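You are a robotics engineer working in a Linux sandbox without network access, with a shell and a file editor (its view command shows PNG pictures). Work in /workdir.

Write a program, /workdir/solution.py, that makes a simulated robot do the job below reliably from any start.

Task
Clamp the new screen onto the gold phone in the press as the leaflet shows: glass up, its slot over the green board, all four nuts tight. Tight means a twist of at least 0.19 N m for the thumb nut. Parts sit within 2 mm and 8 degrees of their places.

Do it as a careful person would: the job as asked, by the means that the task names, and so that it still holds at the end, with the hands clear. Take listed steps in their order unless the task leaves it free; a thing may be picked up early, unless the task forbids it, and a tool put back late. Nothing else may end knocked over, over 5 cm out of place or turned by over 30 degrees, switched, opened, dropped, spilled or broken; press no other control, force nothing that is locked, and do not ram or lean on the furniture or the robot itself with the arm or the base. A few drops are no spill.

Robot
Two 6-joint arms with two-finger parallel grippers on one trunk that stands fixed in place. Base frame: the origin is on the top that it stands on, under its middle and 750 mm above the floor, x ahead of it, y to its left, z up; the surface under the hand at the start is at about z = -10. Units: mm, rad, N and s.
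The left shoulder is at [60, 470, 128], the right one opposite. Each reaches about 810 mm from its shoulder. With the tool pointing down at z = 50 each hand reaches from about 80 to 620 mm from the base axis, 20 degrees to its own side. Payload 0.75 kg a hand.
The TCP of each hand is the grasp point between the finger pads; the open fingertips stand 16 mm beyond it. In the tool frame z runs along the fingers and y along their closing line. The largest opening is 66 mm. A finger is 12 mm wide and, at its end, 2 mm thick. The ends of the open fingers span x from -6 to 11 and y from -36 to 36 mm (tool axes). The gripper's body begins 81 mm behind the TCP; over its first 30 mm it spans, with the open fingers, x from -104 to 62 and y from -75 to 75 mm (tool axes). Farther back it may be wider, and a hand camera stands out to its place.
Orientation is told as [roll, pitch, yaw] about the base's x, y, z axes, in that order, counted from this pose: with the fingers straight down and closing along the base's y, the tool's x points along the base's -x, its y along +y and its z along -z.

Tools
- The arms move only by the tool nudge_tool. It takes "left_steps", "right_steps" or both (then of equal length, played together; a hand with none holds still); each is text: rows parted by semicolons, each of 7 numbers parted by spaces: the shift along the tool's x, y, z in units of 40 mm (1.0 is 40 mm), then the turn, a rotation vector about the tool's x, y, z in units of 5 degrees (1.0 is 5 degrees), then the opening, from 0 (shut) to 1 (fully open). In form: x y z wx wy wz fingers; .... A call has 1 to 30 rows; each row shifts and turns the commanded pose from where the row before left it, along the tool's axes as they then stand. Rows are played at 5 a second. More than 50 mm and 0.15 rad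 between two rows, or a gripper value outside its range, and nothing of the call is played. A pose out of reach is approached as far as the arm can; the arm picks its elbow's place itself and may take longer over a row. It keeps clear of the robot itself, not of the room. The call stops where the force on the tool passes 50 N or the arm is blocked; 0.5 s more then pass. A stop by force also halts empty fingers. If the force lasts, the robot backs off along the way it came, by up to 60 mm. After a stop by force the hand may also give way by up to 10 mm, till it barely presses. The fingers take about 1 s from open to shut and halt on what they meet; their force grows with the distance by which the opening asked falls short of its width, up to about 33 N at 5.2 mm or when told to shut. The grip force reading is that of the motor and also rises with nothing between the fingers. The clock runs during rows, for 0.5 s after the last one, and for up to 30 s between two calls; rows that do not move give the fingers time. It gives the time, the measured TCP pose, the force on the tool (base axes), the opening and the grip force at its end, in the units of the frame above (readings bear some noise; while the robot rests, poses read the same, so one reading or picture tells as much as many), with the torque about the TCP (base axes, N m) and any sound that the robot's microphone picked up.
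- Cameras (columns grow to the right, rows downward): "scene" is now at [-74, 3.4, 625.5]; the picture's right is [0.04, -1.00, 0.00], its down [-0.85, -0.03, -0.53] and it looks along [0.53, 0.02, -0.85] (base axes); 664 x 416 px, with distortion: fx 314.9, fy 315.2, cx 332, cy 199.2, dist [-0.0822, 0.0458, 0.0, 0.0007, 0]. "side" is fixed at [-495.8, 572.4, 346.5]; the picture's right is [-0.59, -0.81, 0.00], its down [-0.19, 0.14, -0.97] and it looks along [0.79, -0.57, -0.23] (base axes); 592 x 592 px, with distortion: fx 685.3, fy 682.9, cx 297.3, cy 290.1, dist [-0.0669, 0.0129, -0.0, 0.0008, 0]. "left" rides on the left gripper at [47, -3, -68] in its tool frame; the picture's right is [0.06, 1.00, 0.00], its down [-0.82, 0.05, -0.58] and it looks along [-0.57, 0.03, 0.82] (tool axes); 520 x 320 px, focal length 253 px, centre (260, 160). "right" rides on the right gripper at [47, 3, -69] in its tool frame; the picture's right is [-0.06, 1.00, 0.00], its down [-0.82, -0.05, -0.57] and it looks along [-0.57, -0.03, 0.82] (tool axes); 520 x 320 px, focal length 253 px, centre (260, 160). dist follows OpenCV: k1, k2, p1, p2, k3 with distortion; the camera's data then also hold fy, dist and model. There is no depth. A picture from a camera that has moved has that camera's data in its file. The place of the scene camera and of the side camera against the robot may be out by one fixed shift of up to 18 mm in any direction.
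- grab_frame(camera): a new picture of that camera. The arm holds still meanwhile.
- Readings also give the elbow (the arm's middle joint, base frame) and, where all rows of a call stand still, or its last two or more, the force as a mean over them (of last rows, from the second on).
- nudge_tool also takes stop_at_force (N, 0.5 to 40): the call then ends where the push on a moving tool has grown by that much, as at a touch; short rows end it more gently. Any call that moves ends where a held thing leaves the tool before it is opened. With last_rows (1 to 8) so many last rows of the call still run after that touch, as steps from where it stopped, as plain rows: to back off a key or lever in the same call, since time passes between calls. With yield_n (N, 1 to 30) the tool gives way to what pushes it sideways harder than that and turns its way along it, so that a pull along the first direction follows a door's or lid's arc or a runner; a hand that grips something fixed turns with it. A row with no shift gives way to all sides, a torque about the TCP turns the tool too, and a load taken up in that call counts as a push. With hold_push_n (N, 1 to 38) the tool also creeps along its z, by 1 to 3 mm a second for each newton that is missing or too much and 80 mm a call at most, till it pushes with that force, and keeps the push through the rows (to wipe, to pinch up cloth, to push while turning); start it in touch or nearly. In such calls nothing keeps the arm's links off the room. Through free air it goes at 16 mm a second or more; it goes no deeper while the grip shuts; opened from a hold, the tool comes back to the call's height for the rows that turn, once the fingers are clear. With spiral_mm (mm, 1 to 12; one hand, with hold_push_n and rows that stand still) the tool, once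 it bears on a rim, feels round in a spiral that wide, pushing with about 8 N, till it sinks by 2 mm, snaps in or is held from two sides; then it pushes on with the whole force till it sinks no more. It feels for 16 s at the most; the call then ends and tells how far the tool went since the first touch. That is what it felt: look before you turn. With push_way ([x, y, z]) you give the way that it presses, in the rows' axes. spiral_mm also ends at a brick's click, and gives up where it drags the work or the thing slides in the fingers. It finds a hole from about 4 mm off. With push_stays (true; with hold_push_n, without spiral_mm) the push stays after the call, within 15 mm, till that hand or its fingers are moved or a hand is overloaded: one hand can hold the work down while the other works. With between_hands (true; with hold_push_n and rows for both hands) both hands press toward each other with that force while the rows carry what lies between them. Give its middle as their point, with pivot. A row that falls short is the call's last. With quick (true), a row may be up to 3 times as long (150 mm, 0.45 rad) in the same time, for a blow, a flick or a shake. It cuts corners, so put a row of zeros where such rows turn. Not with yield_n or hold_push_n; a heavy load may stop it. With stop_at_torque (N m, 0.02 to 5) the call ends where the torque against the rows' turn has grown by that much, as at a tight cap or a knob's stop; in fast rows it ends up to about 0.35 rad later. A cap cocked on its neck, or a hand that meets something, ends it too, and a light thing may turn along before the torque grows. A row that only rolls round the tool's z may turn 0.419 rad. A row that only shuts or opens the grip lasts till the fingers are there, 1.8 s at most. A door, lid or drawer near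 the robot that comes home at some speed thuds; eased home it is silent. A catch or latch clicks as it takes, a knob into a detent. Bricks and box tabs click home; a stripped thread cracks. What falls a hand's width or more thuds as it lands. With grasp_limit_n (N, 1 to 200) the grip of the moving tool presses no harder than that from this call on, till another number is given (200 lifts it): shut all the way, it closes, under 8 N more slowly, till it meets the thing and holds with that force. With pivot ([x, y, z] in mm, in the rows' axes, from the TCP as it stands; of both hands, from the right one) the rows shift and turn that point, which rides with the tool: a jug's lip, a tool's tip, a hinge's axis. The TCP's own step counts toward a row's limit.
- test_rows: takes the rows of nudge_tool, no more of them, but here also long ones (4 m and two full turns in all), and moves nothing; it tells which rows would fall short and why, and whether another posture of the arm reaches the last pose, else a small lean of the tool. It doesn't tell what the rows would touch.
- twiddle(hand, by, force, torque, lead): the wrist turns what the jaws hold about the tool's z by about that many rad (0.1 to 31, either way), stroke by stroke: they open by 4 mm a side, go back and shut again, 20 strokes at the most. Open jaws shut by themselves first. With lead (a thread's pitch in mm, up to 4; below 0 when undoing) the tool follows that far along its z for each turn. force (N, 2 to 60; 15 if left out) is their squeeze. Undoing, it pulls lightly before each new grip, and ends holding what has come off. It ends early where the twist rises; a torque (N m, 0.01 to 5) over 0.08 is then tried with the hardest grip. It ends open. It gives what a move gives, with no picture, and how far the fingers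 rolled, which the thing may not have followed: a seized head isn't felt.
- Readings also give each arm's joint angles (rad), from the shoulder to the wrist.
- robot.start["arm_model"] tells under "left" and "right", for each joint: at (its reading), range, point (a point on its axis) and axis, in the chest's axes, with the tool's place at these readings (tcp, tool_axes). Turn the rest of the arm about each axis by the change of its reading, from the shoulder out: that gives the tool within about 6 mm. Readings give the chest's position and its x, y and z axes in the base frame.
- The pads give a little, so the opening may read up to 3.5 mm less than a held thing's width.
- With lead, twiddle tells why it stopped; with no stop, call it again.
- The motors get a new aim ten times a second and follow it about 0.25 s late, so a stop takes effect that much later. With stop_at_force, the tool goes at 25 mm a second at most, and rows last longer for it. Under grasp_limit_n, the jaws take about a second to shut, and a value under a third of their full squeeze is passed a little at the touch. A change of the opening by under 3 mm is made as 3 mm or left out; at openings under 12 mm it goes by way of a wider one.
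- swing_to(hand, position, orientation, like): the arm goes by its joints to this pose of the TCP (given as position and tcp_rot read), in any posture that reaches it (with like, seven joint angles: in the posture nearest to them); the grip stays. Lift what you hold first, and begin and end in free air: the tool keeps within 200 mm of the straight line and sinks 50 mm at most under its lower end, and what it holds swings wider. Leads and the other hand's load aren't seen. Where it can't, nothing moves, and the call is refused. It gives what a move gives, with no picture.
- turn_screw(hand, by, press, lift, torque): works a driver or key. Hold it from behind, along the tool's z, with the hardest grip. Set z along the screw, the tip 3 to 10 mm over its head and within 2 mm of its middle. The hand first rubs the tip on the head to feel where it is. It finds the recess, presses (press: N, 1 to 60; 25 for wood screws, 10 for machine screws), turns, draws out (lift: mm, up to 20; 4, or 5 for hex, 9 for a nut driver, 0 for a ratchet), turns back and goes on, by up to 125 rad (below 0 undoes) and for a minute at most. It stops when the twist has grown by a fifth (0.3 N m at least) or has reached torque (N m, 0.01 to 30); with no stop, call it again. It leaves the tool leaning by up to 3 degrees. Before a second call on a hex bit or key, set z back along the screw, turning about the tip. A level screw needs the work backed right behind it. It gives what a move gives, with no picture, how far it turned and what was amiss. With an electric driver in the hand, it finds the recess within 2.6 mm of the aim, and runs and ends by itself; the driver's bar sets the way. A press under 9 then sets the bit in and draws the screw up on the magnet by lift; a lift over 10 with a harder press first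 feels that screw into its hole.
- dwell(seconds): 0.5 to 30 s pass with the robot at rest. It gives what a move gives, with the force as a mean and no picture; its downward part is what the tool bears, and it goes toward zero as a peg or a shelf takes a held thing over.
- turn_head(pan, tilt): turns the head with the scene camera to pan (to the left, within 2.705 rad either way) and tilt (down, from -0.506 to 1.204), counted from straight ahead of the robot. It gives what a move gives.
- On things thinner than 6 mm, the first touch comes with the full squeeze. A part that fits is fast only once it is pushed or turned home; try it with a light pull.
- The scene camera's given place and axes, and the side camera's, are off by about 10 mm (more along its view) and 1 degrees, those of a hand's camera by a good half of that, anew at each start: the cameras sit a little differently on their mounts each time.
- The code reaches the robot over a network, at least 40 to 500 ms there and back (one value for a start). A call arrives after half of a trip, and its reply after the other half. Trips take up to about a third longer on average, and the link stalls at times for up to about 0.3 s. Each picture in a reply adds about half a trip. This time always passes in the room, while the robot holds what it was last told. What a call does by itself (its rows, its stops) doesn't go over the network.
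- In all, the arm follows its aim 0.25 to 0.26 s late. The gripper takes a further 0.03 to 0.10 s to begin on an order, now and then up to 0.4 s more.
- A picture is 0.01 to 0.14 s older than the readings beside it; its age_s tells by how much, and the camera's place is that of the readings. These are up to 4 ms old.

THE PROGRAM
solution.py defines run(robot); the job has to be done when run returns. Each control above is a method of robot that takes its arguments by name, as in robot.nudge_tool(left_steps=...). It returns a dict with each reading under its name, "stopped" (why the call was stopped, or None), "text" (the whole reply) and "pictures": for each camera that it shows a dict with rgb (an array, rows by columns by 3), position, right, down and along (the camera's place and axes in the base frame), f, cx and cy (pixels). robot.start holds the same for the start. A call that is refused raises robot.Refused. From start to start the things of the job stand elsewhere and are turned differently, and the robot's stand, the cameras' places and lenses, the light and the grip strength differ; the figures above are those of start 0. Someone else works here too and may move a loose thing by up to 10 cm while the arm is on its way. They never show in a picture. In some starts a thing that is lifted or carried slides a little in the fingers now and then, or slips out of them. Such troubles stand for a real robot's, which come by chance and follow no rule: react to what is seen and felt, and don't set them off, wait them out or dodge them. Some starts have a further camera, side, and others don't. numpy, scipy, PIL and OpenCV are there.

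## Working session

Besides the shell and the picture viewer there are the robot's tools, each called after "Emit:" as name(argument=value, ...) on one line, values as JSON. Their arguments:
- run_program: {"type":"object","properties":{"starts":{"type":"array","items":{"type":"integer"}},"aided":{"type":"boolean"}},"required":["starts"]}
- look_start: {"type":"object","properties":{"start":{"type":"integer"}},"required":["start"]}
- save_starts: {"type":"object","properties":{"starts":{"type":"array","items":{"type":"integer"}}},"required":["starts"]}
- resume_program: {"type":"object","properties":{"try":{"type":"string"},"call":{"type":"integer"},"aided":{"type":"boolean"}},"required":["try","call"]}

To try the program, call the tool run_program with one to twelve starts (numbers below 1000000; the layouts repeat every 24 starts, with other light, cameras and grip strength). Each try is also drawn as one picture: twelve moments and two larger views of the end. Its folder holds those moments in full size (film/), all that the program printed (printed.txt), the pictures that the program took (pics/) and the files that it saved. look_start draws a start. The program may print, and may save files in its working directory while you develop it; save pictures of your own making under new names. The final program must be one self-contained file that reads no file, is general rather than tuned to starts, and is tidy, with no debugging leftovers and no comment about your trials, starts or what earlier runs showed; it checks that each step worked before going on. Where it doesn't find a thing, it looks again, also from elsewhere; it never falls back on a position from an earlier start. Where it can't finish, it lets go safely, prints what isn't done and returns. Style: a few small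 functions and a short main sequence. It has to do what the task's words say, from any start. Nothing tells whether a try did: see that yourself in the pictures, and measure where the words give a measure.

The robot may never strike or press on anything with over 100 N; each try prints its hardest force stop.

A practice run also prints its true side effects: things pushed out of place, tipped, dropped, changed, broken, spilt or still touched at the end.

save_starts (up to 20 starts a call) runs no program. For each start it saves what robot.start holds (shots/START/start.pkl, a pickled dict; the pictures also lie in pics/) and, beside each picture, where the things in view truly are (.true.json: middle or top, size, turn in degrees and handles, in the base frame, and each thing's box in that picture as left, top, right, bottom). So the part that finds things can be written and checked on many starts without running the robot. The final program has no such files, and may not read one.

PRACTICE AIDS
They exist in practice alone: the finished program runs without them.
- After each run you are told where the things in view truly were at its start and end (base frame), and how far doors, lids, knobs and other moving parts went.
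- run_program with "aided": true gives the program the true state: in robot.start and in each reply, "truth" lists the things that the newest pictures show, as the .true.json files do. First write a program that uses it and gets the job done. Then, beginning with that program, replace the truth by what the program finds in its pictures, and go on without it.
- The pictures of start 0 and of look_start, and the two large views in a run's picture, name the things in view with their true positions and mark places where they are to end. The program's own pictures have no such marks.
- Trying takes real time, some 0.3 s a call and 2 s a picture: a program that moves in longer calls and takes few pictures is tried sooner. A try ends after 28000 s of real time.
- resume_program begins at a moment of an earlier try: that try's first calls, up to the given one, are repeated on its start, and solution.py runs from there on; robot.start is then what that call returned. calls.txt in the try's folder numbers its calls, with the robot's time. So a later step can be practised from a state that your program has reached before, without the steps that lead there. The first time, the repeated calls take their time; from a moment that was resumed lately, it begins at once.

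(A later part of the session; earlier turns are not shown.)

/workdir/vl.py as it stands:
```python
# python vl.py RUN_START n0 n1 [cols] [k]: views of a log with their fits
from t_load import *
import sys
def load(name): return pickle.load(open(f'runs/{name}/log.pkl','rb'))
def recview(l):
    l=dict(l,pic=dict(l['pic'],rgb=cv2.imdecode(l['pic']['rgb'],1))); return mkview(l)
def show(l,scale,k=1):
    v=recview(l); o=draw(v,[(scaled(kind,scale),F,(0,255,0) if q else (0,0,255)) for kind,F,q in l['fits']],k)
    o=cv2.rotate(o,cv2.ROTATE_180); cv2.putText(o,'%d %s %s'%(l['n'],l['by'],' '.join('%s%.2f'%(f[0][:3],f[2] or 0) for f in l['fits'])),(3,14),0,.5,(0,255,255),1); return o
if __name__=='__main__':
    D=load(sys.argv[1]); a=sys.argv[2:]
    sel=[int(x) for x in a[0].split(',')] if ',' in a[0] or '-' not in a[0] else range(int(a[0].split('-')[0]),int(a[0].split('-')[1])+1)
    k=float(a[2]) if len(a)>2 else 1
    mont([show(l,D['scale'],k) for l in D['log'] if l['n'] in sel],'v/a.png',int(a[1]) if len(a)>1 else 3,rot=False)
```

Emit:
run_program(starts=[72,26,27,61,86,39,40,41,43,68,45,47])

```text
start 72: the program ran to its end; ended at 2493 s after 1657 calls; force stops 0; side effects: none; picture: runs/049_start72/film.png
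truly, at the start (base frame, mm): press base middle [305.0, 21.0, 25.0], turned -90.0 degrees; brass peg middle [257.0, 131.0, 8.0], turned 27.0 degrees; brass peg middle [335.0, 259.0, -4.0], turned -62.0 degrees; brass peg middle [314.0, 326.0, 8.0], turned 31.0 degrees; brass peg middle [50.0, 199.0, 8.0], turned -168.0 degrees; brass peg middle [516.0, 330.0, 8.0], turned -102.0 degrees; brass peg middle [292.0, -109.0, 8.0], turned 102.0 degrees; gold phone middle [178.0, -165.0, -6.0], turned 21.0 degrees; new screen middle [290.0, -234.0, 3.0], turned 5.0 degrees; blue rubber pad middle [241.0, -406.0, -7.0], turned -68.0 degrees; pressure plate middle [370.0, -291.0, -5.0], turned 6.0 degrees; red clamp bar middle [511.0, -216.0, -5.0], turned 19.0 degrees; red clamp bar middle [392.0, -159.0, -5.0], turned 0.0 degrees; yellow washer middle [308.0, 241.0, -7.0], turned -83.0 degrees; yellow washer middle [412.0, 119.0, -7.0], turned -171.0 degrees; yellow washer middle [161.0, 73.0, -7.0], turned -8.0 degrees
truly, at the end (base frame, mm): press base middle [308.0, 21.0, 25.0], turned -90.0 degrees; brass peg middle [274.0, 69.0, 11.0], turned -10.0 degrees; brass peg middle [411.0, 32.0, -4.0], turned 1.0 degrees; brass peg middle [343.0, 69.0, 11.0], turned 0.0 degrees; brass peg middle [308.0, 87.0, 11.0], turned -125.0 degrees; brass peg middle [273.0, -26.0, 11.0], turned -58.0 degrees; brass peg middle [307.0, -44.0, 11.0], turned 101.0 degrees; gold phone middle [178.0, -165.0, -6.0], turned 21.0 degrees; new screen middle [290.0, -234.0, 3.0], turned 5.0 degrees; blue rubber pad middle [241.0, -406.0, -7.0], turned -68.0 degrees; pressure plate middle [370.0, -291.0, -5.0], turned 6.0 degrees; red clamp bar middle [511.0, -216.0, -5.0], turned 19.0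 degrees; red clamp bar middle [392.0, -159.0, -5.0], turned 0.0 degrees; yellow washer middle [308.0, 241.0, -7.0], turned -83.0 degrees; yellow washer middle [412.0, 119.0, -7.0], turned -171.0 degrees; yellow washer middle [161.0, 73.0, -7.0], turned -8.0 degrees
95 the peg is not under the hand.
   297 toppled peg [445. 279.] q0.63 left (0, 0) cost 5.7 RELAY [410.   15.7]
450 the peg does not go in.
   547 toppled peg [399.  34.] q0.80 left (0.45, 0) cost 7.5 RELAY [213.6  48.6]
   !! stopped 637  row 8 (right hand): the held thing left the tool; the commanded pose is now the
637 the right arm was stopped: stopped in row 8 (right hand): the held thing left the tool; the commanded pose is now the measured one.
   667 toppled peg [197.  38.] q0.73 left (0, 0) cost 5.1 RELAY [410.   15.7]
698 the fingers do not get round the peg.
726 the press is not where it was.
763 the press is not where it was.
1107 the peg does not go in.
   1185 toppled peg [394.  33.] q0.79 right (-0.15, 0) cost 12.2 RELAY [213.6  21.4]
1341 the peg does not go in.
1644 the press is not where it was.
Stopping, since a step failed again and again.
Not done: a peg is not in its place; a phone is not in its place; a screen is not in its place; a pad is not in its place; a plate is not in its place; a bar is not in its place; a washer is not in its place; a nut is not in its place; the nuts are not all tight.
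end: fitted 5 call 1657 t 2454 cpu 454

start 26: the program ran to its end; ended at 3341 s after 2259 calls; force stops 0; side effects: none; picture: runs/049_start26/film.png
truly, at the start (base frame, mm): press base middle [179.0, 31.0, 33.0], turned -174.0 degrees; brass peg middle [473.0, 37.0, 16.0], turned -177.0 degrees; brass peg middle [62.0, 61.0, 16.0], turned -87.0 degrees; brass peg middle [171.0, 261.0, 16.0], turned 62.0 degrees; brass peg middle [289.0, 133.0, 16.0], turned -94.0 degrees; brass peg middle [458.0, 306.0, 16.0], turned -29.0 degrees; brass peg middle [230.0, 308.0, 16.0], turned -116.0 degrees; gold phone middle [179.0, -127.0, 3.0], turned -179.0 degrees; new screen middle [236.0, -243.0, 11.0], turned 3.0 degrees; blue rubber pad middle [203.0, -380.0, 2.0], turned -55.0 degrees; pressure plate middle [497.0, -313.0, 4.0], turned -105.0 degrees; red clamp bar middle [349.0, -154.0, 4.0], turned -172.0 degrees; red clamp bar middle [468.0, -119.0, 4.0], turned -176.0 degrees; yellow washer middle [72.0, 326.0, 2.0], turned -62.0 degrees; yellow washer middle [317.0, 349.0, 2.0], turned 48.0 degrees; yellow washer middle [344.0, 164.0, 2.0], turned 92.0 degrees
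truly, at the end (base frame, mm): press base middle [153.0, 74.0, 33.0], turned 128.0 degrees; brass peg middle [208.0, 59.0, 20.0], turned -66.0 degrees; brass peg middle [113.0, 125.0, 20.0], turned 114.0 degrees; brass peg middle [155.0, 17.0, 20.0], turned -128.0 degrees; brass peg middle [192.0, 23.0, 20.0], turned 116.0 degrees; brass peg middle [98.0, 90.0, 20.0], turned -127.0 degrees; brass peg middle [151.0, 132.0, 20.0], turned -64.0 degrees; gold phone middle [153.0, 73.0, 18.0], turned 128.0 degrees; new screen middle [152.0, 75.0, 23.0], turned 127.0 degrees; blue rubber pad middle [152.0, 76.0, 27.0], turned -53.0 degrees; pressure plate middle [151.0, 75.0, 34.0], turned 128.0 degrees; red clamp bar middle [170.0, 52.0, 43.0], turned 128.0 degrees; red clamp bar middle [135.0, 97.0, 43.0], turned 128.0 degrees; yellow washer middle [205.0, 79.0, 51.0], turned 13.0 degrees; yellow washer middle [100.0, 70.0, 51.0], turned -69.0 degrees; yellow washer middle [170.0, 125.0, 51.0], turned -18.0 degrees
232 the peg lies too far off in the hand.
   564 pad [ 198. -376.] q0.97 right (-0.15, -35) cost 9.2 RELAY [ 165. -105.]
   !! note 571 2 (row 2: the arm would meet the robot's body; short by 3.0 mm and 0.0 rad)
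   !! note 573  (row 2: the arm would meet the robot's body; short by 15.0 mm and 0.0 rad)
   !! note 574 3 (row 3: the arm would meet the robot's body; short by 4.0 mm and 0.0 rad)
   !! note 576 3 (row 3: the arm would meet the robot's body; short by 4.0 mm and 0.0 rad)
576 the fingers do not get round the pad.
   631 pad [ 197. -379.] q0.98 right (-0.15, -35) cost 9.2 RELAY [ 165. -105.]
   !! note 638 2 (row 2: the arm would meet the robot's body; short by 5.0 mm and 0.0 rad)
   !! note 642  (row 2: the arm would meet the robot's body; short by 13.0 mm and 0.0 rad)
645 the fingers do not get round the pad.
   700 pad [ 197. -379.] q0.98 right (-0.3, -35) cost 11.1 RELAY [ 165. -105.]
   !! note 707  (row 3: the arm would meet the robot's body; short by 10.0 mm and 0.0 rad)
   !! note 713  (row 2: the arm would meet the robot's body; short by 18.0 mm and 0.0 rad)
716 the fingers do not get round the pad.
   772 pad [ 198. -379.] q0.99 right (0, -35) cost 10.0 RELAY [ 165. -105.]
   !! note 778  (row 3: the arm would meet the robot's body; short by 18.0 mm and 0.0 rad)
   !! note 782  (row 2: the arm would meet the robot's body; short by 16.0 mm and 0.0 rad)
   !! note 784 3 (row 3: the arm would meet the robot's body; short by 5.0 mm and 0.0 rad)
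785 the fingers do not get round the pad.
   839 pad [ 196. -378.] q0.99 right (0, -35) cost 9.1 RELAY [ 165. -105.]
   !! note 846  (row 2: the arm would meet the robot's body; short by 10.0 mm and 0.0 rad)
   !! note 848  (row 2: the arm would meet the robot's body; short by 18.0 mm and 0.0 rad)
851 the fingers do not get round the pad.
   906 pad [ 197. -379.] q0.99 right (-0.3, -35) cost 10.5 RELAY [ 165. -105.]
   !! note 913  (row 3: the arm would meet the robot's body; short by 10.0 mm and 0.0 rad)
1037 the plate does not lie on its seat.
1250 the washer is not under the hand.
1554 a nut is not where it was.
The screen is clamped and all four nuts are tight.
end: fitted 20 call 2259 t 4373 cpu 185 ph1.4 pa2.2 pl2.1 nu1.4 T8:43 T9:45 T8:48 T8:45 T9:42 T10:48 T8:52

start 27: the program ran to its end; ended at 2660 s after 1621 calls; force stops 0; side effects: none; picture: runs/049_start27/film.png
truly, at the start (base frame, mm): press base middle [229.0, 64.0, 30.0], turned 1.0 degrees; brass peg middle [392.0, 203.0, 12.0], turned 178.0 degrees; brass peg middle [237.0, 329.0, 12.0], turned 163.0 degrees; brass peg middle [341.0, 203.0, 12.0], turned -86.0 degrees; brass peg middle [408.0, 243.0, 12.0], turned 33.0 degrees; brass peg middle [449.0, 234.0, 12.0], turned 170.0 degrees; brass peg middle [396.0, -215.0, 12.0], turned -163.0 degrees; gold phone middle [128.0, -81.0, -1.0], turned 50.0 degrees; new screen middle [268.0, -210.0, 7.0], turned 25.0 degrees; blue rubber pad middle [161.0, -328.0, -2.0], turned -170.0 degrees; pressure plate middle [448.0, -315.0, 0.0], turned 41.0 degrees; red clamp bar middle [304.0, -66.0, 0.0], turned -92.0 degrees; red clamp bar middle [452.0, -101.0, 0.0], turned -3.0 degrees; yellow washer middle [408.0,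 342.0, -2.0], turned 131.0 degrees; yellow washer middle [229.0, 373.0, -2.0], turned -78.0 degrees; yellow washer middle [306.0, 290.0, -2.0], turned 50.0 degrees
truly, at the end (base frame, mm): press base middle [231.0, 76.0, 30.0], turned 3.0 degrees; brass peg middle [165.0, 73.0, 16.0], turned 138.0 degrees; brass peg middle [281.0, 43.0, 16.0], turned 18.0 degrees; brass peg middle [181.0, 108.0, 16.0], turned -43.0 degrees; brass peg middle [184.0, 38.0, 16.0], turned 48.0 degrees; brass peg middle [297.0, 79.0, 16.0], turned 137.0 degrees; brass peg middle [278.0, 113.0, 16.0], turned -102.0 degrees; gold phone middle [231.0, 75.0, 15.0], turned -177.0 degrees; new screen middle [231.0, 76.0, 20.0], turned -177.0 degrees; blue rubber pad middle [231.0, 76.0, 24.0], turned -177.0 degrees; pressure plate middle [230.0, 76.0, 32.0], turned 3.0 degrees; red clamp bar middle [260.0, 78.0, 42.0], turned 3.0 degrees; red clamp bar middle [200.0, 75.0, 42.0], turned 3.0 degrees; yellow washer middle [202.0, 28.0, 49.0], turned 59.0 degrees; yellow washer middle [198.0, 121.0, 49.0], turned -139.0 degrees; yellow washer middle [258.0, 123.0, 49.0], turned 53.0 degrees
oes not bear on the press.
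   !! note 1484 2 (row 2: the arm would meet the robot's body; short by 0.0 mm and 0.0 rad)
   !! note 1498  (row 3: the arm would meet the robot's body; short by 16.0 mm and 0.0 rad)
   !! note 1499 1 (row 1: the arm would meet the robot's body; short by 0.0 mm and 0.0 rad)
1499 the hand does not bear on the press.
   !! note 1500 2 (row 2: the arm would meet the robot's body; short by 0.0 mm and 0.0 rad)
   !! note 1515  (row 3: the arm would meet the robot's body; short by 17.0 mm and 0.0 rad)
   !! note 1516 1 (row 1: the arm would meet the robot's body; short by 0.0 mm and 0.0 rad)
1516 the hand does not bear on the press.
   !! note 1517 2 (row 2: the arm would meet the robot's body; short by 0.0 mm and 0.0 rad)
   !! note 1540  (row 3: the arm would meet the robot's body; short by 13.0 mm and 0.0 rad)
   !! note 1541 1 (row 1: the arm would meet the robot's body; short by 0.0 mm and 0.0 rad)
1541 the hand does not bear on the press.
   !! note 1542 1 (row 1: the arm would meet the robot's body; short by 0.0 mm and 0.0 rad)
   !! note 1566  (row 3: the arm would meet the robot's body; short by 12.0 mm and 0.0 rad)
   !! note 1567 1 (row 1: the arm would meet the robot's body; short by 0.0 mm and 0.0 rad)
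1567 the hand does not bear on the press.
   !! note 1568 2 (row 2: the arm would meet the robot's body; short by 0.0 mm and 0.0 rad)
   !! note 1583  (row 3: the arm would meet the robot's body; short by 14.0 mm and 0.0 rad)
   !! note 1584 1 (row 1: the arm would meet the robot's body; short by 0.0 mm and 0.0 rad)
1584 the hand does not bear on the press.
   !! note 1585 2 (row 2: the arm would meet the robot's body; short by 0.0 mm and 0.0 rad)
   !! note 1599  (row 3: the arm would meet the robot's body; short by 16.0 mm and 0.0 rad)
   !! note 1600 1 (row 1: the arm would meet the robot's body; short by 0.0 mm and 0.0 rad)
1600 the hand does not bear on the press.
   !! note 1601 2 (row 2: the arm would meet the robot's body; short by 0.0 mm and 0.0 rad)
   !! note 1616  (row 3: the arm would meet the robot's body; short by 16.0 mm and 0.0 rad)
   !! note 1617 1 (row 1: the arm would meet the robot's body; short by 0.0 mm and 0.0 rad)
1617 the hand does not bear on the press.
Stopping, since a step failed again and again.
   !! note 1618 2 (row 2: the arm would meet the robot's body; short by 0.0 mm and 0.0 rad)
Not done: the nuts are not all tight.
end: fitted 20 call 1621 t 3797 cpu 150 pa1.3 pl1.6 ba2.4 nu1.4 nu1.3

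start 61: the program ran to its end; ended at 1920 s after 1659 calls; force stops 0; side effects: none; picture: runs/049_start61/film.png
truly, at the start (base frame, mm): press base middle [297.0, -30.0, 33.0], turned -92.0 degrees; brass peg middle [211.0, 77.0, 15.0], turned -105.0 degrees; brass peg middle [422.0, 324.0, 15.0], turned -66.0 degrees; brass peg middle [455.0, -28.0, 15.0], turned -97.0 degrees; brass peg middle [410.0, 128.0, 15.0], turned -130.0 degrees; brass peg middle [196.0, -120.0, 15.0], turned -161.0 degrees; brass peg middle [498.0, 135.0, 15.0], turned -144.0 degrees; gold phone middle [347.0, -202.0, 1.0], turned 87.0 degrees; new screen middle [206.0, -288.0, 8.0], turned 0.0 degrees; blue rubber pad middle [254.0, -427.0, -1.0], turned 18.0 degrees; pressure plate middle [449.0, -346.0, 2.0], turned 22.0 degrees; red clamp bar middle [139.0, 31.0, 2.0], turned -143.0 degrees; red clamp bar middle [468.0, -168.0, 2.0], turned -158.0 degrees; yellow washer middle [432.0, 176.0, -1.0], turned -49.0 degrees; yellow washer middle [349.0, 108.0, -1.0], turned 101.0 degrees; yellow washer middle [383.0, -73.0, -1.0], turned 106.0 degrees
truly, at the end (base frame, mm): press base middle [297.0, -30.0, 33.0], turned -92.0 degrees; brass peg middle [336.0, 20.0, 19.0], turned -106.0 degrees; brass peg middle [262.0, 22.0, 19.0], turned -173.0 degrees; brass peg middle [333.0, -82.0, 19.0], turned -100.0 degrees; brass peg middle [299.0, 41.0, 19.0], turned -138.0 degrees; brass peg middle [295.0, -100.0, 19.0], turned -178.0 degrees; brass peg middle [259.0, -79.0, 19.0], turned -162.0 degrees; gold phone middle [297.0, -29.0, 18.0], turned 89.0 degrees; new screen middle [226.0, -243.0, 3.0], turned 0.0 degrees; blue rubber pad middle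 [254.0, -427.0, -1.0], turned 18.0 degrees; pressure plate middle [449.0, -346.0, 2.0], turned 22.0 degrees; red clamp bar middle [139.0, 31.0, 2.0], turned -143.0 degrees; red clamp bar middle [468.0, -168.0, 2.0], turned -158.0 degrees; yellow washer middle [432.0, 176.0, -1.0], turned -49.0 degrees; yellow washer middle [349.0, 108.0, -1.0], turned 101.0 degrees; yellow washer middle [383.0, -73.0, -1.0], turned 106.0 degrees
   !! stopped 331  row 10 (right hand): the held thing left the tool; the commanded pose is now th
331 the right arm was stopped: stopped in row 10 (right hand): the held thing left the tool; the commanded pose is now the measured one.
553 no grasp takes a screen to its place.
763 no grasp takes a screen to its place.
978 no grasp takes a screen to its place.
1188 no grasp takes a screen to its place.
1398 no grasp takes a screen to its place.
1446 the screen is not under the hand.
1656 no grasp takes a screen to its place.
Stopping, since a step failed again and again.
Not done: a screen is not in its place; a pad is not in its place; a plate is not in its place; a bar is not in its place; a washer is not in its place; a nut is not in its place; the nuts are not all tight.
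end: fitted 7 call 1659 t 1870 cpu 463

start 86: the program ran to its end; ended at 2290 s after 1323 calls; force stops 0; side effects: none; picture: runs/049_start86/film.png
truly, at the start (base frame, mm): press base middle [280.0, -117.0, 33.0], turned -79.0 degrees; brass peg middle [365.0, 169.0, 16.0], turned -159.0 degrees; brass peg middle [203.0, 231.0, 16.0], turned 48.0 degrees; brass peg middle [236.0, 1.0, 4.0], turned 129.0 degrees; brass peg middle [270.0, 242.0, 16.0], turned 108.0 degrees; brass peg middle [430.0, 171.0, 16.0], turned -155.0 degrees; brass peg middle [408.0, -69.0, 16.0], turned -165.0 degrees; gold phone middle [290.0, -273.0, 3.0], turned 17.0 degrees; new screen middle [298.0, -374.0, 12.0], turned 7.0 degrees; blue rubber pad middle [238.0, -487.0, 2.0], turned 100.0 degrees; pressure plate middle [449.0, -396.0, 4.0], turned 80.0 degrees; red clamp bar middle [392.0, -251.0, 4.0], turned -178.0 degrees; red clamp bar middle [434.0, -181.0, 4.0], turned 9.0 degrees; yellow washer middle [254.0, 27.0, 2.0], turned 101.0 degrees; yellow washer middle [162.0, -104.0, 2.0], turned 69.0 degrees; yellow washer middle [155.0, -44.0, 2.0], turned 143.0 degrees
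truly, at the end (base frame, mm): press base middle [279.0, -117.0, 33.0], turned -79.0 degrees; brass peg middle [237.0, -77.0, 20.0], turned 146.0 degrees; brass peg middle [304.0, -64.0, 20.0], turned 62.0 degrees; brass peg middle [267.0, -53.0, 20.0], turned -35.0 degrees; brass peg middle [254.0, -171.0, 20.0], turned -64.0 degrees; brass peg middle [322.0, -158.0, 20.0], turned 44.0 degrees; brass peg middle [291.0, -183.0, 20.0], turned -158.0 degrees; gold phone middle [280.0, -118.0, 19.0], turned 101.0 degrees; new screen middle [280.0, -118.0, 24.0], turned 100.0 degrees; blue rubber pad middle [280.0, -118.0, 28.0], turned -80.0 degrees; pressure plate middle [280.0, -120.0, 35.0], turned 101.0 degrees; red clamp bar middle [285.0, -147.0, 45.0], turned 100.0 degrees; red clamp bar middle [274.0, -89.0, 45.0], turned -79.0 degrees; yellow washer middle [240.0, -154.0, 53.0], turned 23.0 degrees; yellow washer middle [319.0, -80.0, 53.0], turned 49.0 degrees; yellow washer middle [330.0, -139.0, 53.0], turned 78.0 degrees
117 the press is not where it was.
834 the nut is not under the hand.
   !! note 898 heard: thud
908 the nut does not lie on its seat.
999 no loose nut is in view.
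1089 no loose nut is in view.
1145 the nut is not under the hand.
1188 no loose nut is in view.
1230 no loose nut is in view.
1320 no loose nut is in view.
Stopping, since a step failed again and again.
Not done: a nut is not in its place; the nuts are not all tight.
end: fitted 19 call 1323 t 2121 cpu 232 pa1.5 pl2.8 nu1.4

start 39: the simulator could not run this start; take another

start 40: the program ran to its end; ended at 2531 s after 1656 calls; force stops 0; side effects: none; picture: runs/049_start40/film.png
truly, at the start (base frame, mm): press base middle [227.0, -18.0, 29.0], turned -92.0 degrees; brass peg middle [141.0, 118.0, 12.0], turned 76.0 degrees; brass peg middle [47.0, 64.0, 12.0], turned 180.0 degrees; brass peg middle [389.0, 101.0, 12.0], turned 104.0 degrees; brass peg middle [485.0, 237.0, 12.0], turned 74.0 degrees; brass peg middle [293.0, 154.0, 12.0], turned -161.0 degrees; brass peg middle [368.0, -13.0, 12.0], turned -136.0 degrees; gold phone middle [219.0, -173.0, -1.0], turned -1.0 degrees; new screen middle [210.0, -259.0, 7.0], turned -10.0 degrees; blue rubber pad middle [247.0, -511.0, -2.0], turned -83.0 degrees; pressure plate middle [413.0, -366.0, -1.0], turned -121.0 degrees; red clamp bar middle [319.0, -301.0, -1.0], turned 146.0 degrees; red clamp bar middle [78.0, -171.0, -1.0], turned -133.0 degrees; yellow washer middle [136.0, 39.0, -2.0], turned -148.0 degrees; yellow washer middle [335.0, 300.0, -2.0], turned -67.0 degrees; yellow washer middle [463.0, 317.0, -2.0], turned -32.0 degrees
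truly, at the end (base frame, mm): press base middle [229.0, -15.0, 29.0], turned -95.0 degrees; brass peg middle [235.0, 49.0, 16.0], turned 99.0 degrees; brass peg middle [259.0, -66.0, 16.0], turned -140.0 degrees; brass peg middle [268.0, 28.0, 16.0], turned 70.0 degrees; brass peg middle [191.0, -60.0, 16.0], turned -159.0 degrees; brass peg middle [200.0, 35.0, 16.0], turned 130.0 degrees; brass peg middle [223.0, -80.0, 16.0], turned -140.0 degrees; gold phone middle [229.0, -16.0, 14.0], turned 85.0 degrees; new screen middle [230.0, -16.0, 19.0], turned 85.0 degrees; blue rubber pad middle [229.0, -16.0, 23.0], turned -96.0 degrees; pressure plate middle [229.0, -16.0, 30.0], turned -95.0 degrees; red clamp bar middle [232.0, 14.0, 40.0], turned 84.0 degrees; red clamp bar middle [227.0, -44.0, 40.0], turned 84.0 degrees; yellow washer middle [182.0, -40.0, 47.0], turned 65.0 degrees; yellow washer middle [187.0, 19.0, 47.0], turned -39.0 degrees; yellow washer middle [277.0, 10.0, 47.0], turned -23.0 degrees
345 the peg does not go in.
   !! stopped 453  row 27 (right hand): the held thing left the tool; the commanded pose is now th
453 the right arm was stopped: stopped in row 27 (right hand): the held thing left the tool; the commanded pose is now the measured one.
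592 the bar is not under the hand.
The screen is clamped and all four nuts are tight.
end: fitted 20 call 1656 t 4294 cpu 155 pa2.6 pl1.6 wa1.5 nu1.4 T5:57 T4:69 T5:68 T6:49 T6:73 T5:78 T5:51

start 41: the program ran to its end; ended at 2194 s after 1541 calls; force stops 0; side effects: none; picture: runs/049_start41/film.png
truly, at the start (base frame, mm): press base middle [283.0, -45.0, 30.0], turned -92.0 degrees; brass peg middle [339.0, 108.0, 11.0], turned -125.0 degrees; brass peg middle [177.0, -16.0, 11.0], turned -6.0 degrees; brass peg middle [386.0, -13.0, 11.0], turned -120.0 degrees; brass peg middle [84.0, 130.0, 11.0], turned -56.0 degrees; brass peg middle [468.0, 16.0, 11.0], turned -67.0 degrees; brass peg middle [115.0, -45.0, 11.0], turned -115.0 degrees; gold phone middle [129.0, -214.0, -3.0], turned -60.0 degrees; new screen middle [275.0, -284.0, 4.0], turned 15.0 degrees; blue rubber pad middle [247.0, -419.0, -4.0], turned 96.0 degrees; pressure plate middle [433.0, -466.0, -2.0], turned -107.0 degrees; red clamp bar middle [452.0, -187.0, -2.0], turned -178.0 degrees; red clamp bar middle [385.0, -304.0, -2.0], turned -170.0 degrees; yellow washer middle [424.0, -63.0, -4.0], turned -21.0 degrees; yellow washer middle [72.0, 137.0, -4.0], turned -25.0 degrees; yellow washer middle [132.0, 154.0, -4.0], turned 63.0 degrees
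truly, at the end (base frame, mm): press base middle [283.0, -52.0, 30.0], turned -94.0 degrees; brass peg middle [287.0, 21.0, 16.0], turned -139.0 degrees; brass peg middle [278.0, -125.0, 16.0], turned 7.0 degrees; brass peg middle [241.0, -102.0, 16.0], turned -51.0 degrees; brass peg middle [248.0, 3.0, 16.0], turned -80.0 degrees; brass peg middle [324.0, -2.0, 16.0], turned -113.0 degrees; brass peg middle [317.0, -107.0, 16.0], turned -168.0 degrees; gold phone middle [282.0, -53.0, 14.0], turned -94.0 degrees; new screen middle [282.0, -51.0, 19.0], turned -94.0 degrees; blue rubber pad middle [282.0, -51.0, 24.0], turned 85.0 degrees; pressure plate middle [282.0, -54.0, 32.0], turned -94.0 degrees; red clamp bar middle [280.0, -85.0, 43.0], turned 86.0 degrees; red clamp bar middle [286.0, -19.0, 43.0], turned 86.0 degrees; yellow washer middle [331.0, -89.0, 51.0], turned -71.0 degrees; yellow washer middle [230.0, -82.0, 51.0], turned 93.0 degrees; yellow washer middle [234.0, -16.0, 51.0], turned 137.0 degrees
507 the plate does not lie on its seat.
728 the washer is not under the hand.
The screen is clamped and all four nuts are tight.
end: fitted 20 call 1541 t 3915 cpu 128 pa3.7 wa1.7 T5:87 T4:87 T4:63 T5:79 T5:82 T4:66 T5:62

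start 43: the simulator could not run this start; take another

start 68: the program ran to its end; ended at 2025 s after 1336 calls; force stops 0; side effects: none; picture: runs/049_start68/film.png
truly, at the start (base frame, mm): press base middle [201.0, 17.0, 26.0], turned -137.0 degrees; brass peg middle [341.0, 81.0, 9.0], turned -144.0 degrees; brass peg middle [347.0, 223.0, 9.0], turned 166.0 degrees; brass peg middle [387.0, 284.0, 9.0], turned 50.0 degrees; brass peg middle [363.0, 333.0, 9.0], turned -51.0 degrees; brass peg middle [303.0, 219.0, 15.0], turned -46.0 degrees; brass peg middle [404.0, 134.0, 9.0], turned 110.0 degrees; gold phone middle [357.0, -115.0, -4.0], turned 0.0 degrees; new screen middle [371.0, -209.0, 5.0], turned 0.0 degrees; blue rubber pad middle [190.0, -222.0, -5.0], turned -14.0 degrees; pressure plate middle [582.0, -293.0, -3.0], turned 34.0 degrees; red clamp bar middle [401.0, 51.0, -3.0], turned -150.0 degrees; red clamp bar middle [302.0, -324.0, -3.0], turned -89.0 degrees; yellow washer middle [84.0, 161.0, -5.0], turned 43.0 degrees; yellow washer middle [310.0, 225.0, -5.0], turned 85.0 degrees; yellow washer middle [420.0, 343.0, -5.0], turned 86.0 degrees
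truly, at the end (base frame, mm): press base middle [202.0, 17.0, 26.0], turned -137.0 degrees; brass peg middle [213.0, 73.0, 13.0], turned 117.0 degrees; brass peg middle [259.0, 24.0, 13.0], turned 73.0 degrees; brass peg middle [155.0, -26.0, 13.0], turned -13.0 degrees; brass peg middle [190.0, -39.0, 13.0], turned -8.0 degrees; brass peg middle [144.0, 10.0, 13.0], turned 37.0 degrees; brass peg middle [249.0, 60.0, 13.0], turned 91.0 degrees; gold phone middle [201.0, 17.0, 12.0], turned 42.0 degrees; new screen middle [372.0, -172.0, -1.0], turned 0.0 degrees; blue rubber pad middle [190.0, -222.0, -5.0], turned -14.0 degrees; pressure plate middle [582.0, -293.0, -3.0], turned 34.0 degrees; red clamp bar middle [401.0, 51.0, -3.0], turned -150.0 degrees; red clamp bar middle [302.0, -324.0, -3.0], turned -89.0 degrees; yellow washer middle [84.0, 161.0, -5.0], turned 43.0 degrees; yellow washer middle [310.0, 226.0, -5.0], turned 84.0 degrees; yellow washer middle [420.0, 343.0, -5.0], turned 86.0 degrees
   !! stopped 310  row 6 (right hand): the held thing left the tool; the commanded pose is now the
310 the right arm was stopped: stopped in row 6 (right hand): the held thing left the tool; the commanded pose is now the measured one.
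495 the screen is not in the hand.
599 no grasp takes a screen to its place.
694 no grasp takes a screen to its place.
791 no grasp takes a screen to its place.
888 no grasp takes a screen to its place.
984 no grasp takes a screen to its place.
1159 no grasp takes a screen to its place.
1333 no grasp takes a screen to its place.
Stopping, since a step failed again and again.
Not done: a screen is not in its place; a pad is not in its place; a plate is not in its place; a bar is not in its place; a washer is not in its place; a nut is not in its place; the nuts are not all tight.
end: fitted 7 call 1336 t 2209 cpu 702

start 45: the simulator could not run this start; take another

start 47: the simulator could not run this start; take another
```

```bash
cd /workdir; ls runs/ | tail -15; ls runs/049_start39 runs/049_start43 2>&1 | head -20; ./tt 049_start61 315 335
```

```text
046_start32
047_start32
048_start37
049_start26
049_start27
049_start39
049_start40
049_start41
049_start43
049_start45
049_start47
049_start61
049_start68
049_start72
049_start86
runs/049_start39:
pics
printed.txt
solution.py
trace.txt

runs/049_start43:
pics
printed.txt
solution.py
trace.txt
 315 screen [ 205. -284.] q1.00 right (0, 0) cost 2.2 
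 316 move z110.0 [ 1.7 -0.9 1.2 0.5 -0.2 -0. ] F [2.8 6.3 0.8]
 318 grip 66.1 0.0
 319 move z45.0 [-0.5 0.2 -1.1 -0. 0.1 0.3] F [0.1 2.2 3.3]
 320 move z19.2 [-1.4 -1.5 -1.2 -0.1 0.3 -0.2] F [0.5 2. 3.4]
 321 refit screen 1.00 [ 1.4 -1.4 -0.5 -0.1 -0.2 -0. ] z10.3
 323 trim [2.5 0.3] moved [ 2.5 -1.2]
 325 trim [0. 0.8] moved [0. 0.]
 326 pick z7.8 [ 0. 2.1 1.3 0.7 -0. 0.2] F [-0.1 1.2 4.8]
 327 refit screen 1.00 [ 0.1 0. 0. 0. -0.1 -0. ] z10.3
 328 grip 59.2 9.6
 329 move z33.4 [-1.4 0.5 -0.4 0.3 -0.2 -0.2] F [ 0.3 -1.5 -6.6]
 330 load 1.00 [-2.8 -0.1 1.8] pitch 0.1
 !! stopped 331 row 10 (right hand): the held thing left the tool; the commanded pose is now th
 331 move z110.0 [ -66.7 -207.6 2.6 0.4 0.1 -73.7] F [1.3 2.5 0.2]
 TROUBLE 331 move
Setback: the right arm was stopped: stopped in row 10 (right hand): the held thing left the tool; the commanded pose is now the measured one
 332 move z110.0 [ 3.8 -4.5 -1.7 -0.6 -0.2 -0.8] F [-2. -7.9 -1. ]
 333 move z13.2 [-0.6 2.6 2.8 0.4 -0. 0.4] F [-0.3 0.3 4.2]
 334 lower z-4.3 [ 0.2 -0.4 3.9 -0.1 0.1 0. ] F [-0.5 -2.8 15. ]
 335 grip 0.0 0.9
```

```bash
cd /workdir && cat vm.py vz.py tt tc.py; grep -n "^step\|TROUBLE\|survey" runs/049_start61/trace.txt | head -40
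```

```text
# python vm.py cols k RUN:n,n RUN:n,n : views of several logs
from vl import *
out=[]
for a in sys.argv[3:]:
    r,ns=a.split(':'); D=load(r); sel=[]
    for x in ns.split(','): sel+=list(range(int(x.split('-')[0]),int(x.split('-')[-1])+1))
    out+=[show(l,D['scale'],float(sys.argv[2])) for l in D['log'] if l['n'] in sel]
mont(out,'v/a.png',int(sys.argv[1]),rot=False)
# python vz.py cols k half RUN:n,n ... : crops round the fingertips
from vl import *
out=[]; k=float(sys.argv[2]); h=int(sys.argv[3])
for a in sys.argv[4:]:
    r,ns=a.split(':'); D=load(r); sel=[]
    for x in ns.split(','): sel+=list(range(int(x.split('-')[0]),int(x.split('-')[-1])+1))
    for l in D['log']:
        if l['n'] in sel:
            v=recview(l); o=draw(v,[(scaled(kind,D['scale']),F,(0,255,0) if q else (0,0,255)) for kind,F,q in l['fits'][:1]],k)
            c=(v.pixels(apply(l['hand'],[(-2,0,0)]))[0]+.5)*k
            o=cv2.rotate(cv2.getRectSubPix(o,(int(2*h*k),int(2*h*k)),tuple(map(float,c))),cv2.ROTATE_180); cv2.putText(o,'%s %d'%(r.split('start')[1],l['n']),(3,14),0,.5,(0,255,255),1); out.append(o)
mont(out,'v/a.png',int(sys.argv[1]),rot=False)
#!/bin/bash
# ./tt RUN a b : trace lines of calls a..b
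awk -v a=$2 -v b=$3 '{n=$1+0; if ($1=="!!") n=$3+0; if ($1=="TROUBLE"||$1=="slid?") n=$2+0; if (n>0) c=n; if (c>=a && c<=b) print}' /workdir/runs/$1/trace.txt | sed 's/  */ /g' | cut -c1-140 | awk '{if ($2=="refit" && $1==l && ++k>2) next; if ($1!=l) k=0; l=$1; print}'
# python tc.py RUN a b : readings of calls
from vl import *
D=load(sys.argv[1])
for n,k,a,o in D['calls']:
    if int(sys.argv[2])<=n<=int(sys.argv[3]) and k=='nudge_tool':
        h='left' if 'left_steps' in a else 'right'
        print(n,h[0],*o[h+'_position'],'|',*np.degrees(o[h+'_tcp_rot']).round(1),'|',*o[h+'_wrist_force'],'|',*o[h+'_wrist_torque'],'|',o[h+'_width'],o[h+'_grasp_force'],*[l for l in o['text'].split('\n') if 'heard' in l],*[v if 'steps' not in k else '%drows'%(v.count(';')+1) for k,v in a.items()])
28:step 0 peg call 54 t 85
48:survey 89 s 1.020 [295.5 -26.9  -3.6] [ 732. -646.] -1.6  21
80:step 1 peg call 119 t 288
112:step 2 peg call 149 t 333
144:step 3 peg call 179 t 371
174:step 4 peg call 204 t 409
211:step 5 peg call 241 t 458
242:step 6 phone call 268 t 497
286:step 7 screen call 304 t 559
310:   TROUBLE 331 move
329:step 7 screen call 343 t 611
357:survey 380 s 1.020 [295.3 -26.6  -4.3] [ 732. -646.] -1.6 scr0.72 14
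358:   TROUBLE 553 next_move
371:step 7 screen call 558 t 847
399:survey 595 s 1.020 [295.6 -26.6  -4.5] [ 732. -646.] -1.6 scr0.73 14
400:   TROUBLE 763 next_move
413:step 7 screen call 768 t 1054
441:survey 805 s 1.020 [295.3 -26.7  -4.3] [ 732. -646.] -1.6 scr0.66 14
442:   TROUBLE 978 next_move
455:step 7 screen call 983 t 1248
483:survey 1020 s 1.020 [295.5 -26.4  -4.6] [ 732. -646.] -1.6 scr0.57 14
484:   TROUBLE 1188 next_move
497:step 7 screen call 1193 t 1426
525:survey 1230 s 1.020 [295.4 -26.5  -4. ] [ 732. -646.] -1.6 scr0.44 14
526:   TROUBLE 1398 next_move
539:step 7 screen call 1403 t 1604
567:survey 1440 s 1.020 [295.8 -26.4  -4.2] [ 732. -646.] -1.6 scr0.37 14
574:   TROUBLE 1446 pick
587:step 7 screen call 1451 t 1702
615:survey 1488 s 1.020 [295.7 -26.6  -4.4] [ 732. -646.] -1.6 scr0.36 14
616:   TROUBLE 1656 next_move
618:   TROUBLE 1656 advance
```

```bash
cd /workdir && for s in 39 43 45 47; do echo == $s; cat runs/049_start$s/printed.txt | tail -12 | cut -c1-150; grep "^step" runs/049_start$s/trace.txt | tail -1;  grep "Setback" runs/049_start$s/trace.txt | cut -c1-100; tail -2 runs/049_start$s/trace.txt; ls -la --time-style=full-iso runs/049_start$s/trace.txt; done; free -g; rm -f v/a.png; python vm.py 3 1 049_start61:321,330,341-346 049_start68:309,320-328,485-495
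```

```text
== 39
575 the washer is not under the hand.
step 20 nuts call 1846 t 5192
Setback: the washer is not under the hand.
      1847 move z190.0 [-1.9 -0.2 -2.9 -1.3  0.3 -0.4] F [ 0.  -1.4 -3.2]
      1849 move z87.0 [-0.4 -1.4 -3.4 -0.1 -0.  -0. ] F [-1.   0.2 -5.4]
-rw-r--r-- 1 agent agent 100607 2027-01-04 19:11:57.419265503 +0000 runs/049_start39/trace.txt
== 43
   1085 bar [  88. -332.] q0.90 right (0.72, 35) cost 13.4 RELAY [340. -70.]
1346 the nut is not under the hand.
step 20 nuts call 2210 t 5153
Setback: the nut is not under the hand.
      2222 move z54.4 [-0.1 -2.1 -0.9 -0.3 -0.2 -0.2] F [  5.7 -11.5  -1.8]
      2225 trim [-0.8  2.4] moved [-1.6  2.5]
-rw-r--r-- 1 agent agent 90062 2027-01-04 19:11:57.151265491 +0000 runs/049_start43/trace.txt
== 45
   388 plate [ 515. -307.] q0.98 right (0.45, -35) cost 15.3 RELAY [ 165. -140.]
step 20 nuts call 1743 t 5197
      1753 turn 0.10 roll 2.60 T 0.11 w 41.6 z63.0 [216.7   9.4]
      1754 refit nut 0.77 [-0.6  1.4  1.  -0.   0.   2.4] z61.1
-rw-r--r-- 1 agent agent 93511 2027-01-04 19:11:57.567265511 +0000 runs/049_start45/trace.txt
== 47
447 the screen does not lie on its seat.
487 the screen does not lie on its seat.
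step 20 nuts call 2019 t 5135
Setback: the screen does not lie on its seat.
Setback: the screen does not lie on its seat.
      2060 turn 0.10 roll 2.59 T 0.11 w 40.7 z64.5 [301.5  14.7]
      2061 refit nut 0.88 [ 0.   0.   0.1  0.   0.  -1.1] z61.0
-rw-r--r-- 1 agent agent 110374 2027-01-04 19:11:58.859265572 +0000 runs/049_start47/trace.txt
               total        used        free      shared  buff/cache   available
Mem:               3           0           3           0           0           3
Swap:              0           0           0
```

View /workdir/v/a.png

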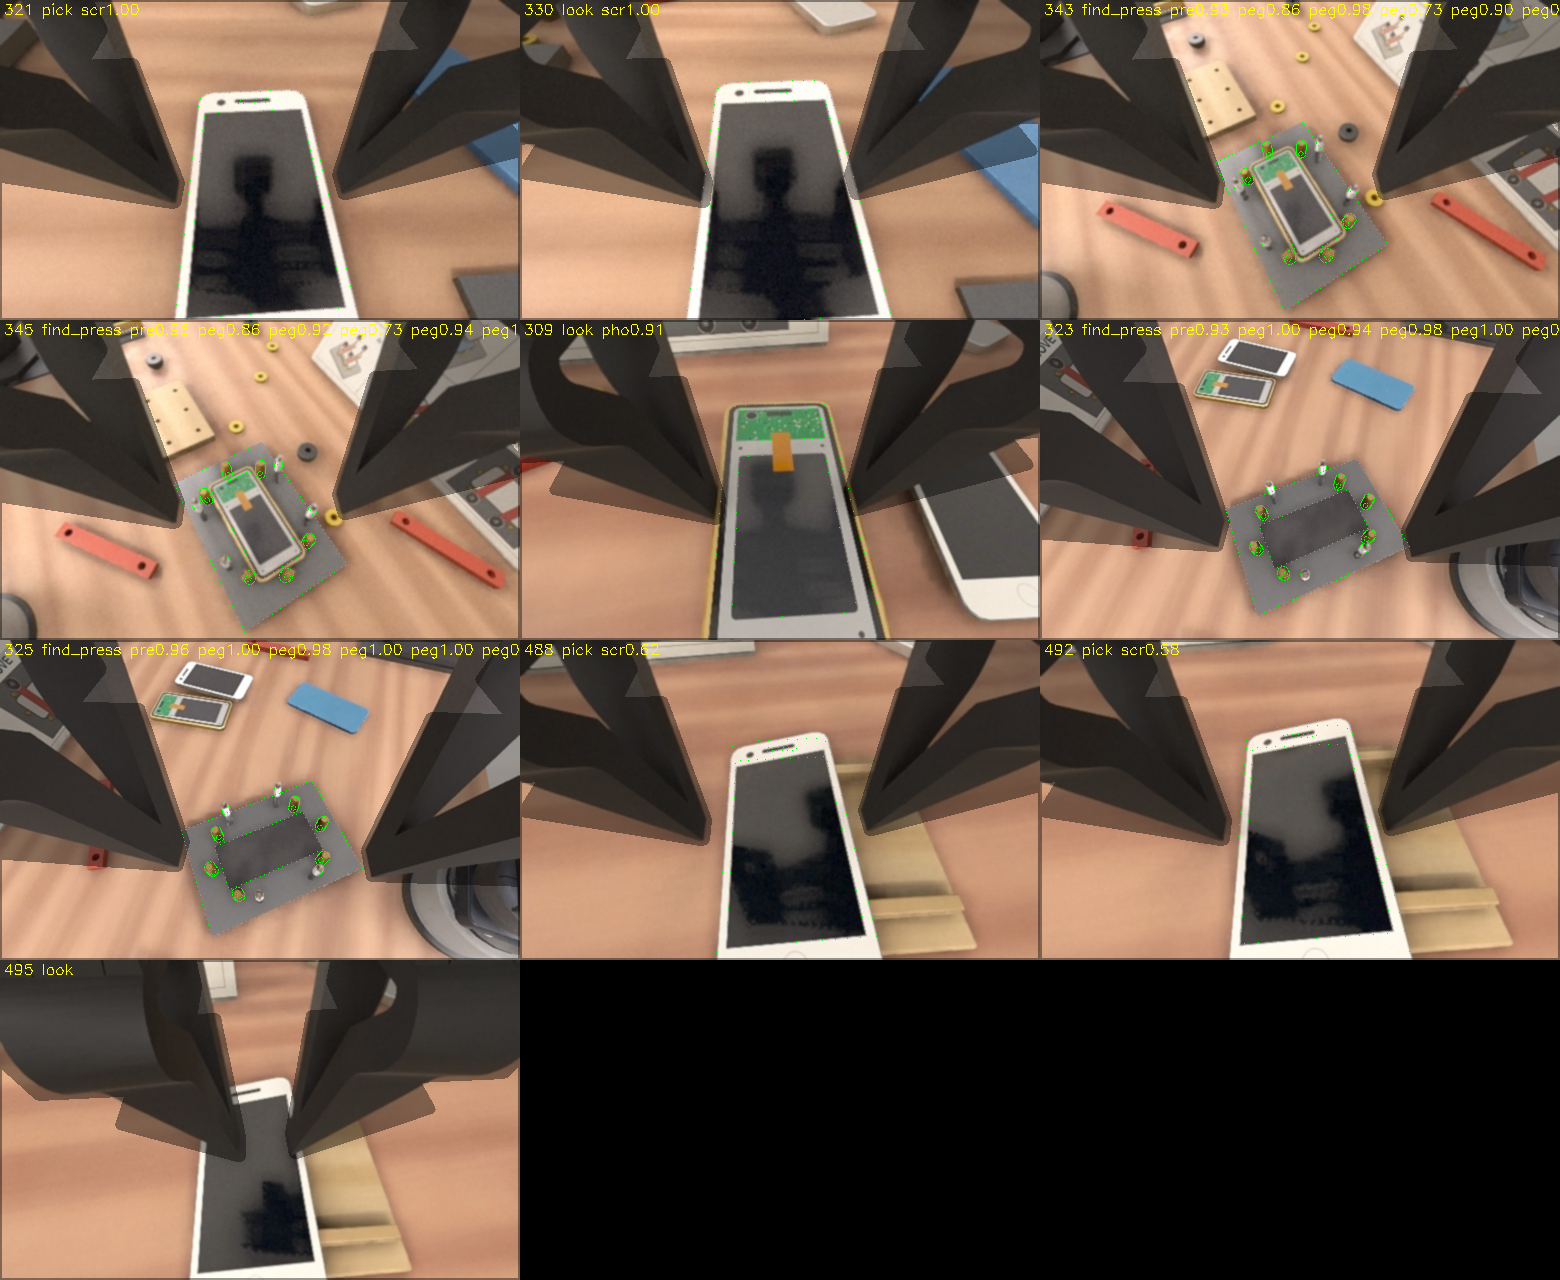

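```bash
cd /workdir && for s in 39 43 45 47 26; do echo == $s; grep "^step 20" runs/049_start$s/trace.txt | head -1; grep "TIGHT" runs/049_start$s/trace.txt | sed 's/  */ /g; s/TIGHT //; s/False/-/; s/True/T/; s/\[ *\(-\?\)[0-9.]* *\(-\?\)[0-9.]* *\]/(\1x\2y)/; s/yaw /y/' | tr '\n' ';'; echo; done
```

```text
== 39
step 20 nuts call 928 t 1495
 1183 - (xy) 2.9 y172.3; 1209 - (-xy) 2.5 y172.2; 1244 - (-x-y) 2.5 y171.9; 1277 - (x-y) 5.3 y172.1; 1304 - (-x-y) 5.1 y172.0; 1341 - (-xy) 5.6 y172.2; 1382 - (xy) 7.7 y172.2; 1405 - (-xy) 7.9 y172.6; 1443 - (-x-y) 8.2 y172.5; 1478 - (x-y) 10.4 y172.6; 1503 - (-x-y) 10.7 y172.4; 1536 - (-xy) 10.6 y172.6; 1578 - (xy) 13.2 y172.6; 1613 - (-xy) 13.4 y172.7; 1649 - (-x-y) 13.4 y172.7; 1684 - (x-y) 15.5 y172.6; 1710 T (-x-y) 15.9 y172.6; 1751 T (-xy) 15.4 y172.6; 1782 T (xy) 16.1 y172.6; 1811 T (x-y) 16.0 y172.6; 1842 T (-x-y) 16.3 y172.6;
== 43
step 20 nuts call 1440 t 1699
 1713 - (-x-y) 2.5 y87.3; 1740 - (-xy) 2.9 y87.1; 1776 - (xy) 2.8 y87.3; 1806 - (x-y) 5.4 y87.4; 1840 - (xy) 5.6 y87.5; 1874 - (-xy) 5.1 y87.2; 1925 - (-x-y) 7.6 y87.4; 1950 - (-xy) 8.2 y87.2; 1984 - (xy) 8.3 y87.5; 2033 - (x-y) 10.5 y87.4; 2068 - (xy) 10.7 y87.7; 2103 - (-xy) 10.9 y87.5; 2142 T (-x-y) 12.4 y87.8; 2171 T (-xy) 13.1 y87.5; 2207 T (xy) 13.1 y87.8;
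== 45
step 20 nuts call 858 t 1408
 1113 - (-xy) 2.8 y85.7; 1138 - (-x-y) 2.9 y85.8; 1173 - (x-y) 2.7 y86.0; 1205 - (xy) 5.2 y85.7; 1230 - (x-y) 5.4 y86.0; 1263 - (-x-y) 5.5 y86.0; 1295 - (-xy) 7.9 y85.5; 1322 - (-x-y) 8.1 y85.8; 1354 - (x-y) 8.1 y84.9; 1401 T (xy) 9.8 y84.8; 1446 T (x-y) 10.7 y84.9; 1502 - (-x-y) 10.1 y84.7; 1544 T (-xy) 9.4 y84.7; 1587 T (-x-y) 12.4 y84.6; 1641 T (-xy) 11.4 y84.7; 1691 T (xy) 12.6 y84.3; 1739 T (x-y) 12.9 y84.8;
== 47
step 20 nuts call 957 t 1439
 1243 - (x-y) 2.7 y81.5; 1271 - (-x-y) 2.6 y81.5; 1299 - (-xy) 2.7 y81.4; 1360 - (xy) 4.7 y81.6; 1419 - (-xy) 5.2 y81.5; 1444 T (-x-y) 3.8 y81.5; 1498 T (x-y) 6.1 y81.6; 1547 - (-xy) 7.7 y81.4; 1651 - (xy) 9.8 y81.6; 1723 - (-xy) 12.5 y81.3; 1839 - (xy) 14.8 y81.6; 1904 T (-xy) 15.5 y81.4; 1967 - (xy) 17.0 y81.7; 2016 - (xy) 19.6 y81.7;
== 26
step 20 nuts call 1457 t 1862
 1784 - (xy) 2.8 y-9.9; 1818 - (-xy) 2.6 y-9.7; 1842 - (-x-y) 2.7 y-10.3; 1887 - (x-y) 5.0 y-10.9; 1922 - (-x-y) 5.4 y-11.1; 1959 - (-xy) 5.4 y-13.1; 1999 - (xy) 7.6 y-14.1; 2024 - (-xy) 7.7 y-10.9; 2052 - (-x-y) 7.6 y-12.4; 2097 T (x-y) 8.2 y-15.6; 2144 T (-x-y) 9.3 y-16.8; 2165 T (-xy) 8.3 y-22.4; 2189 T (xy) 8.4 y-29.4; 2207 T (-xy) 8.6 y-29.5; 2226 T (-x-y) 9.6 y-42.7; 2244 T (x-y) 8.4 y-49.8;
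```

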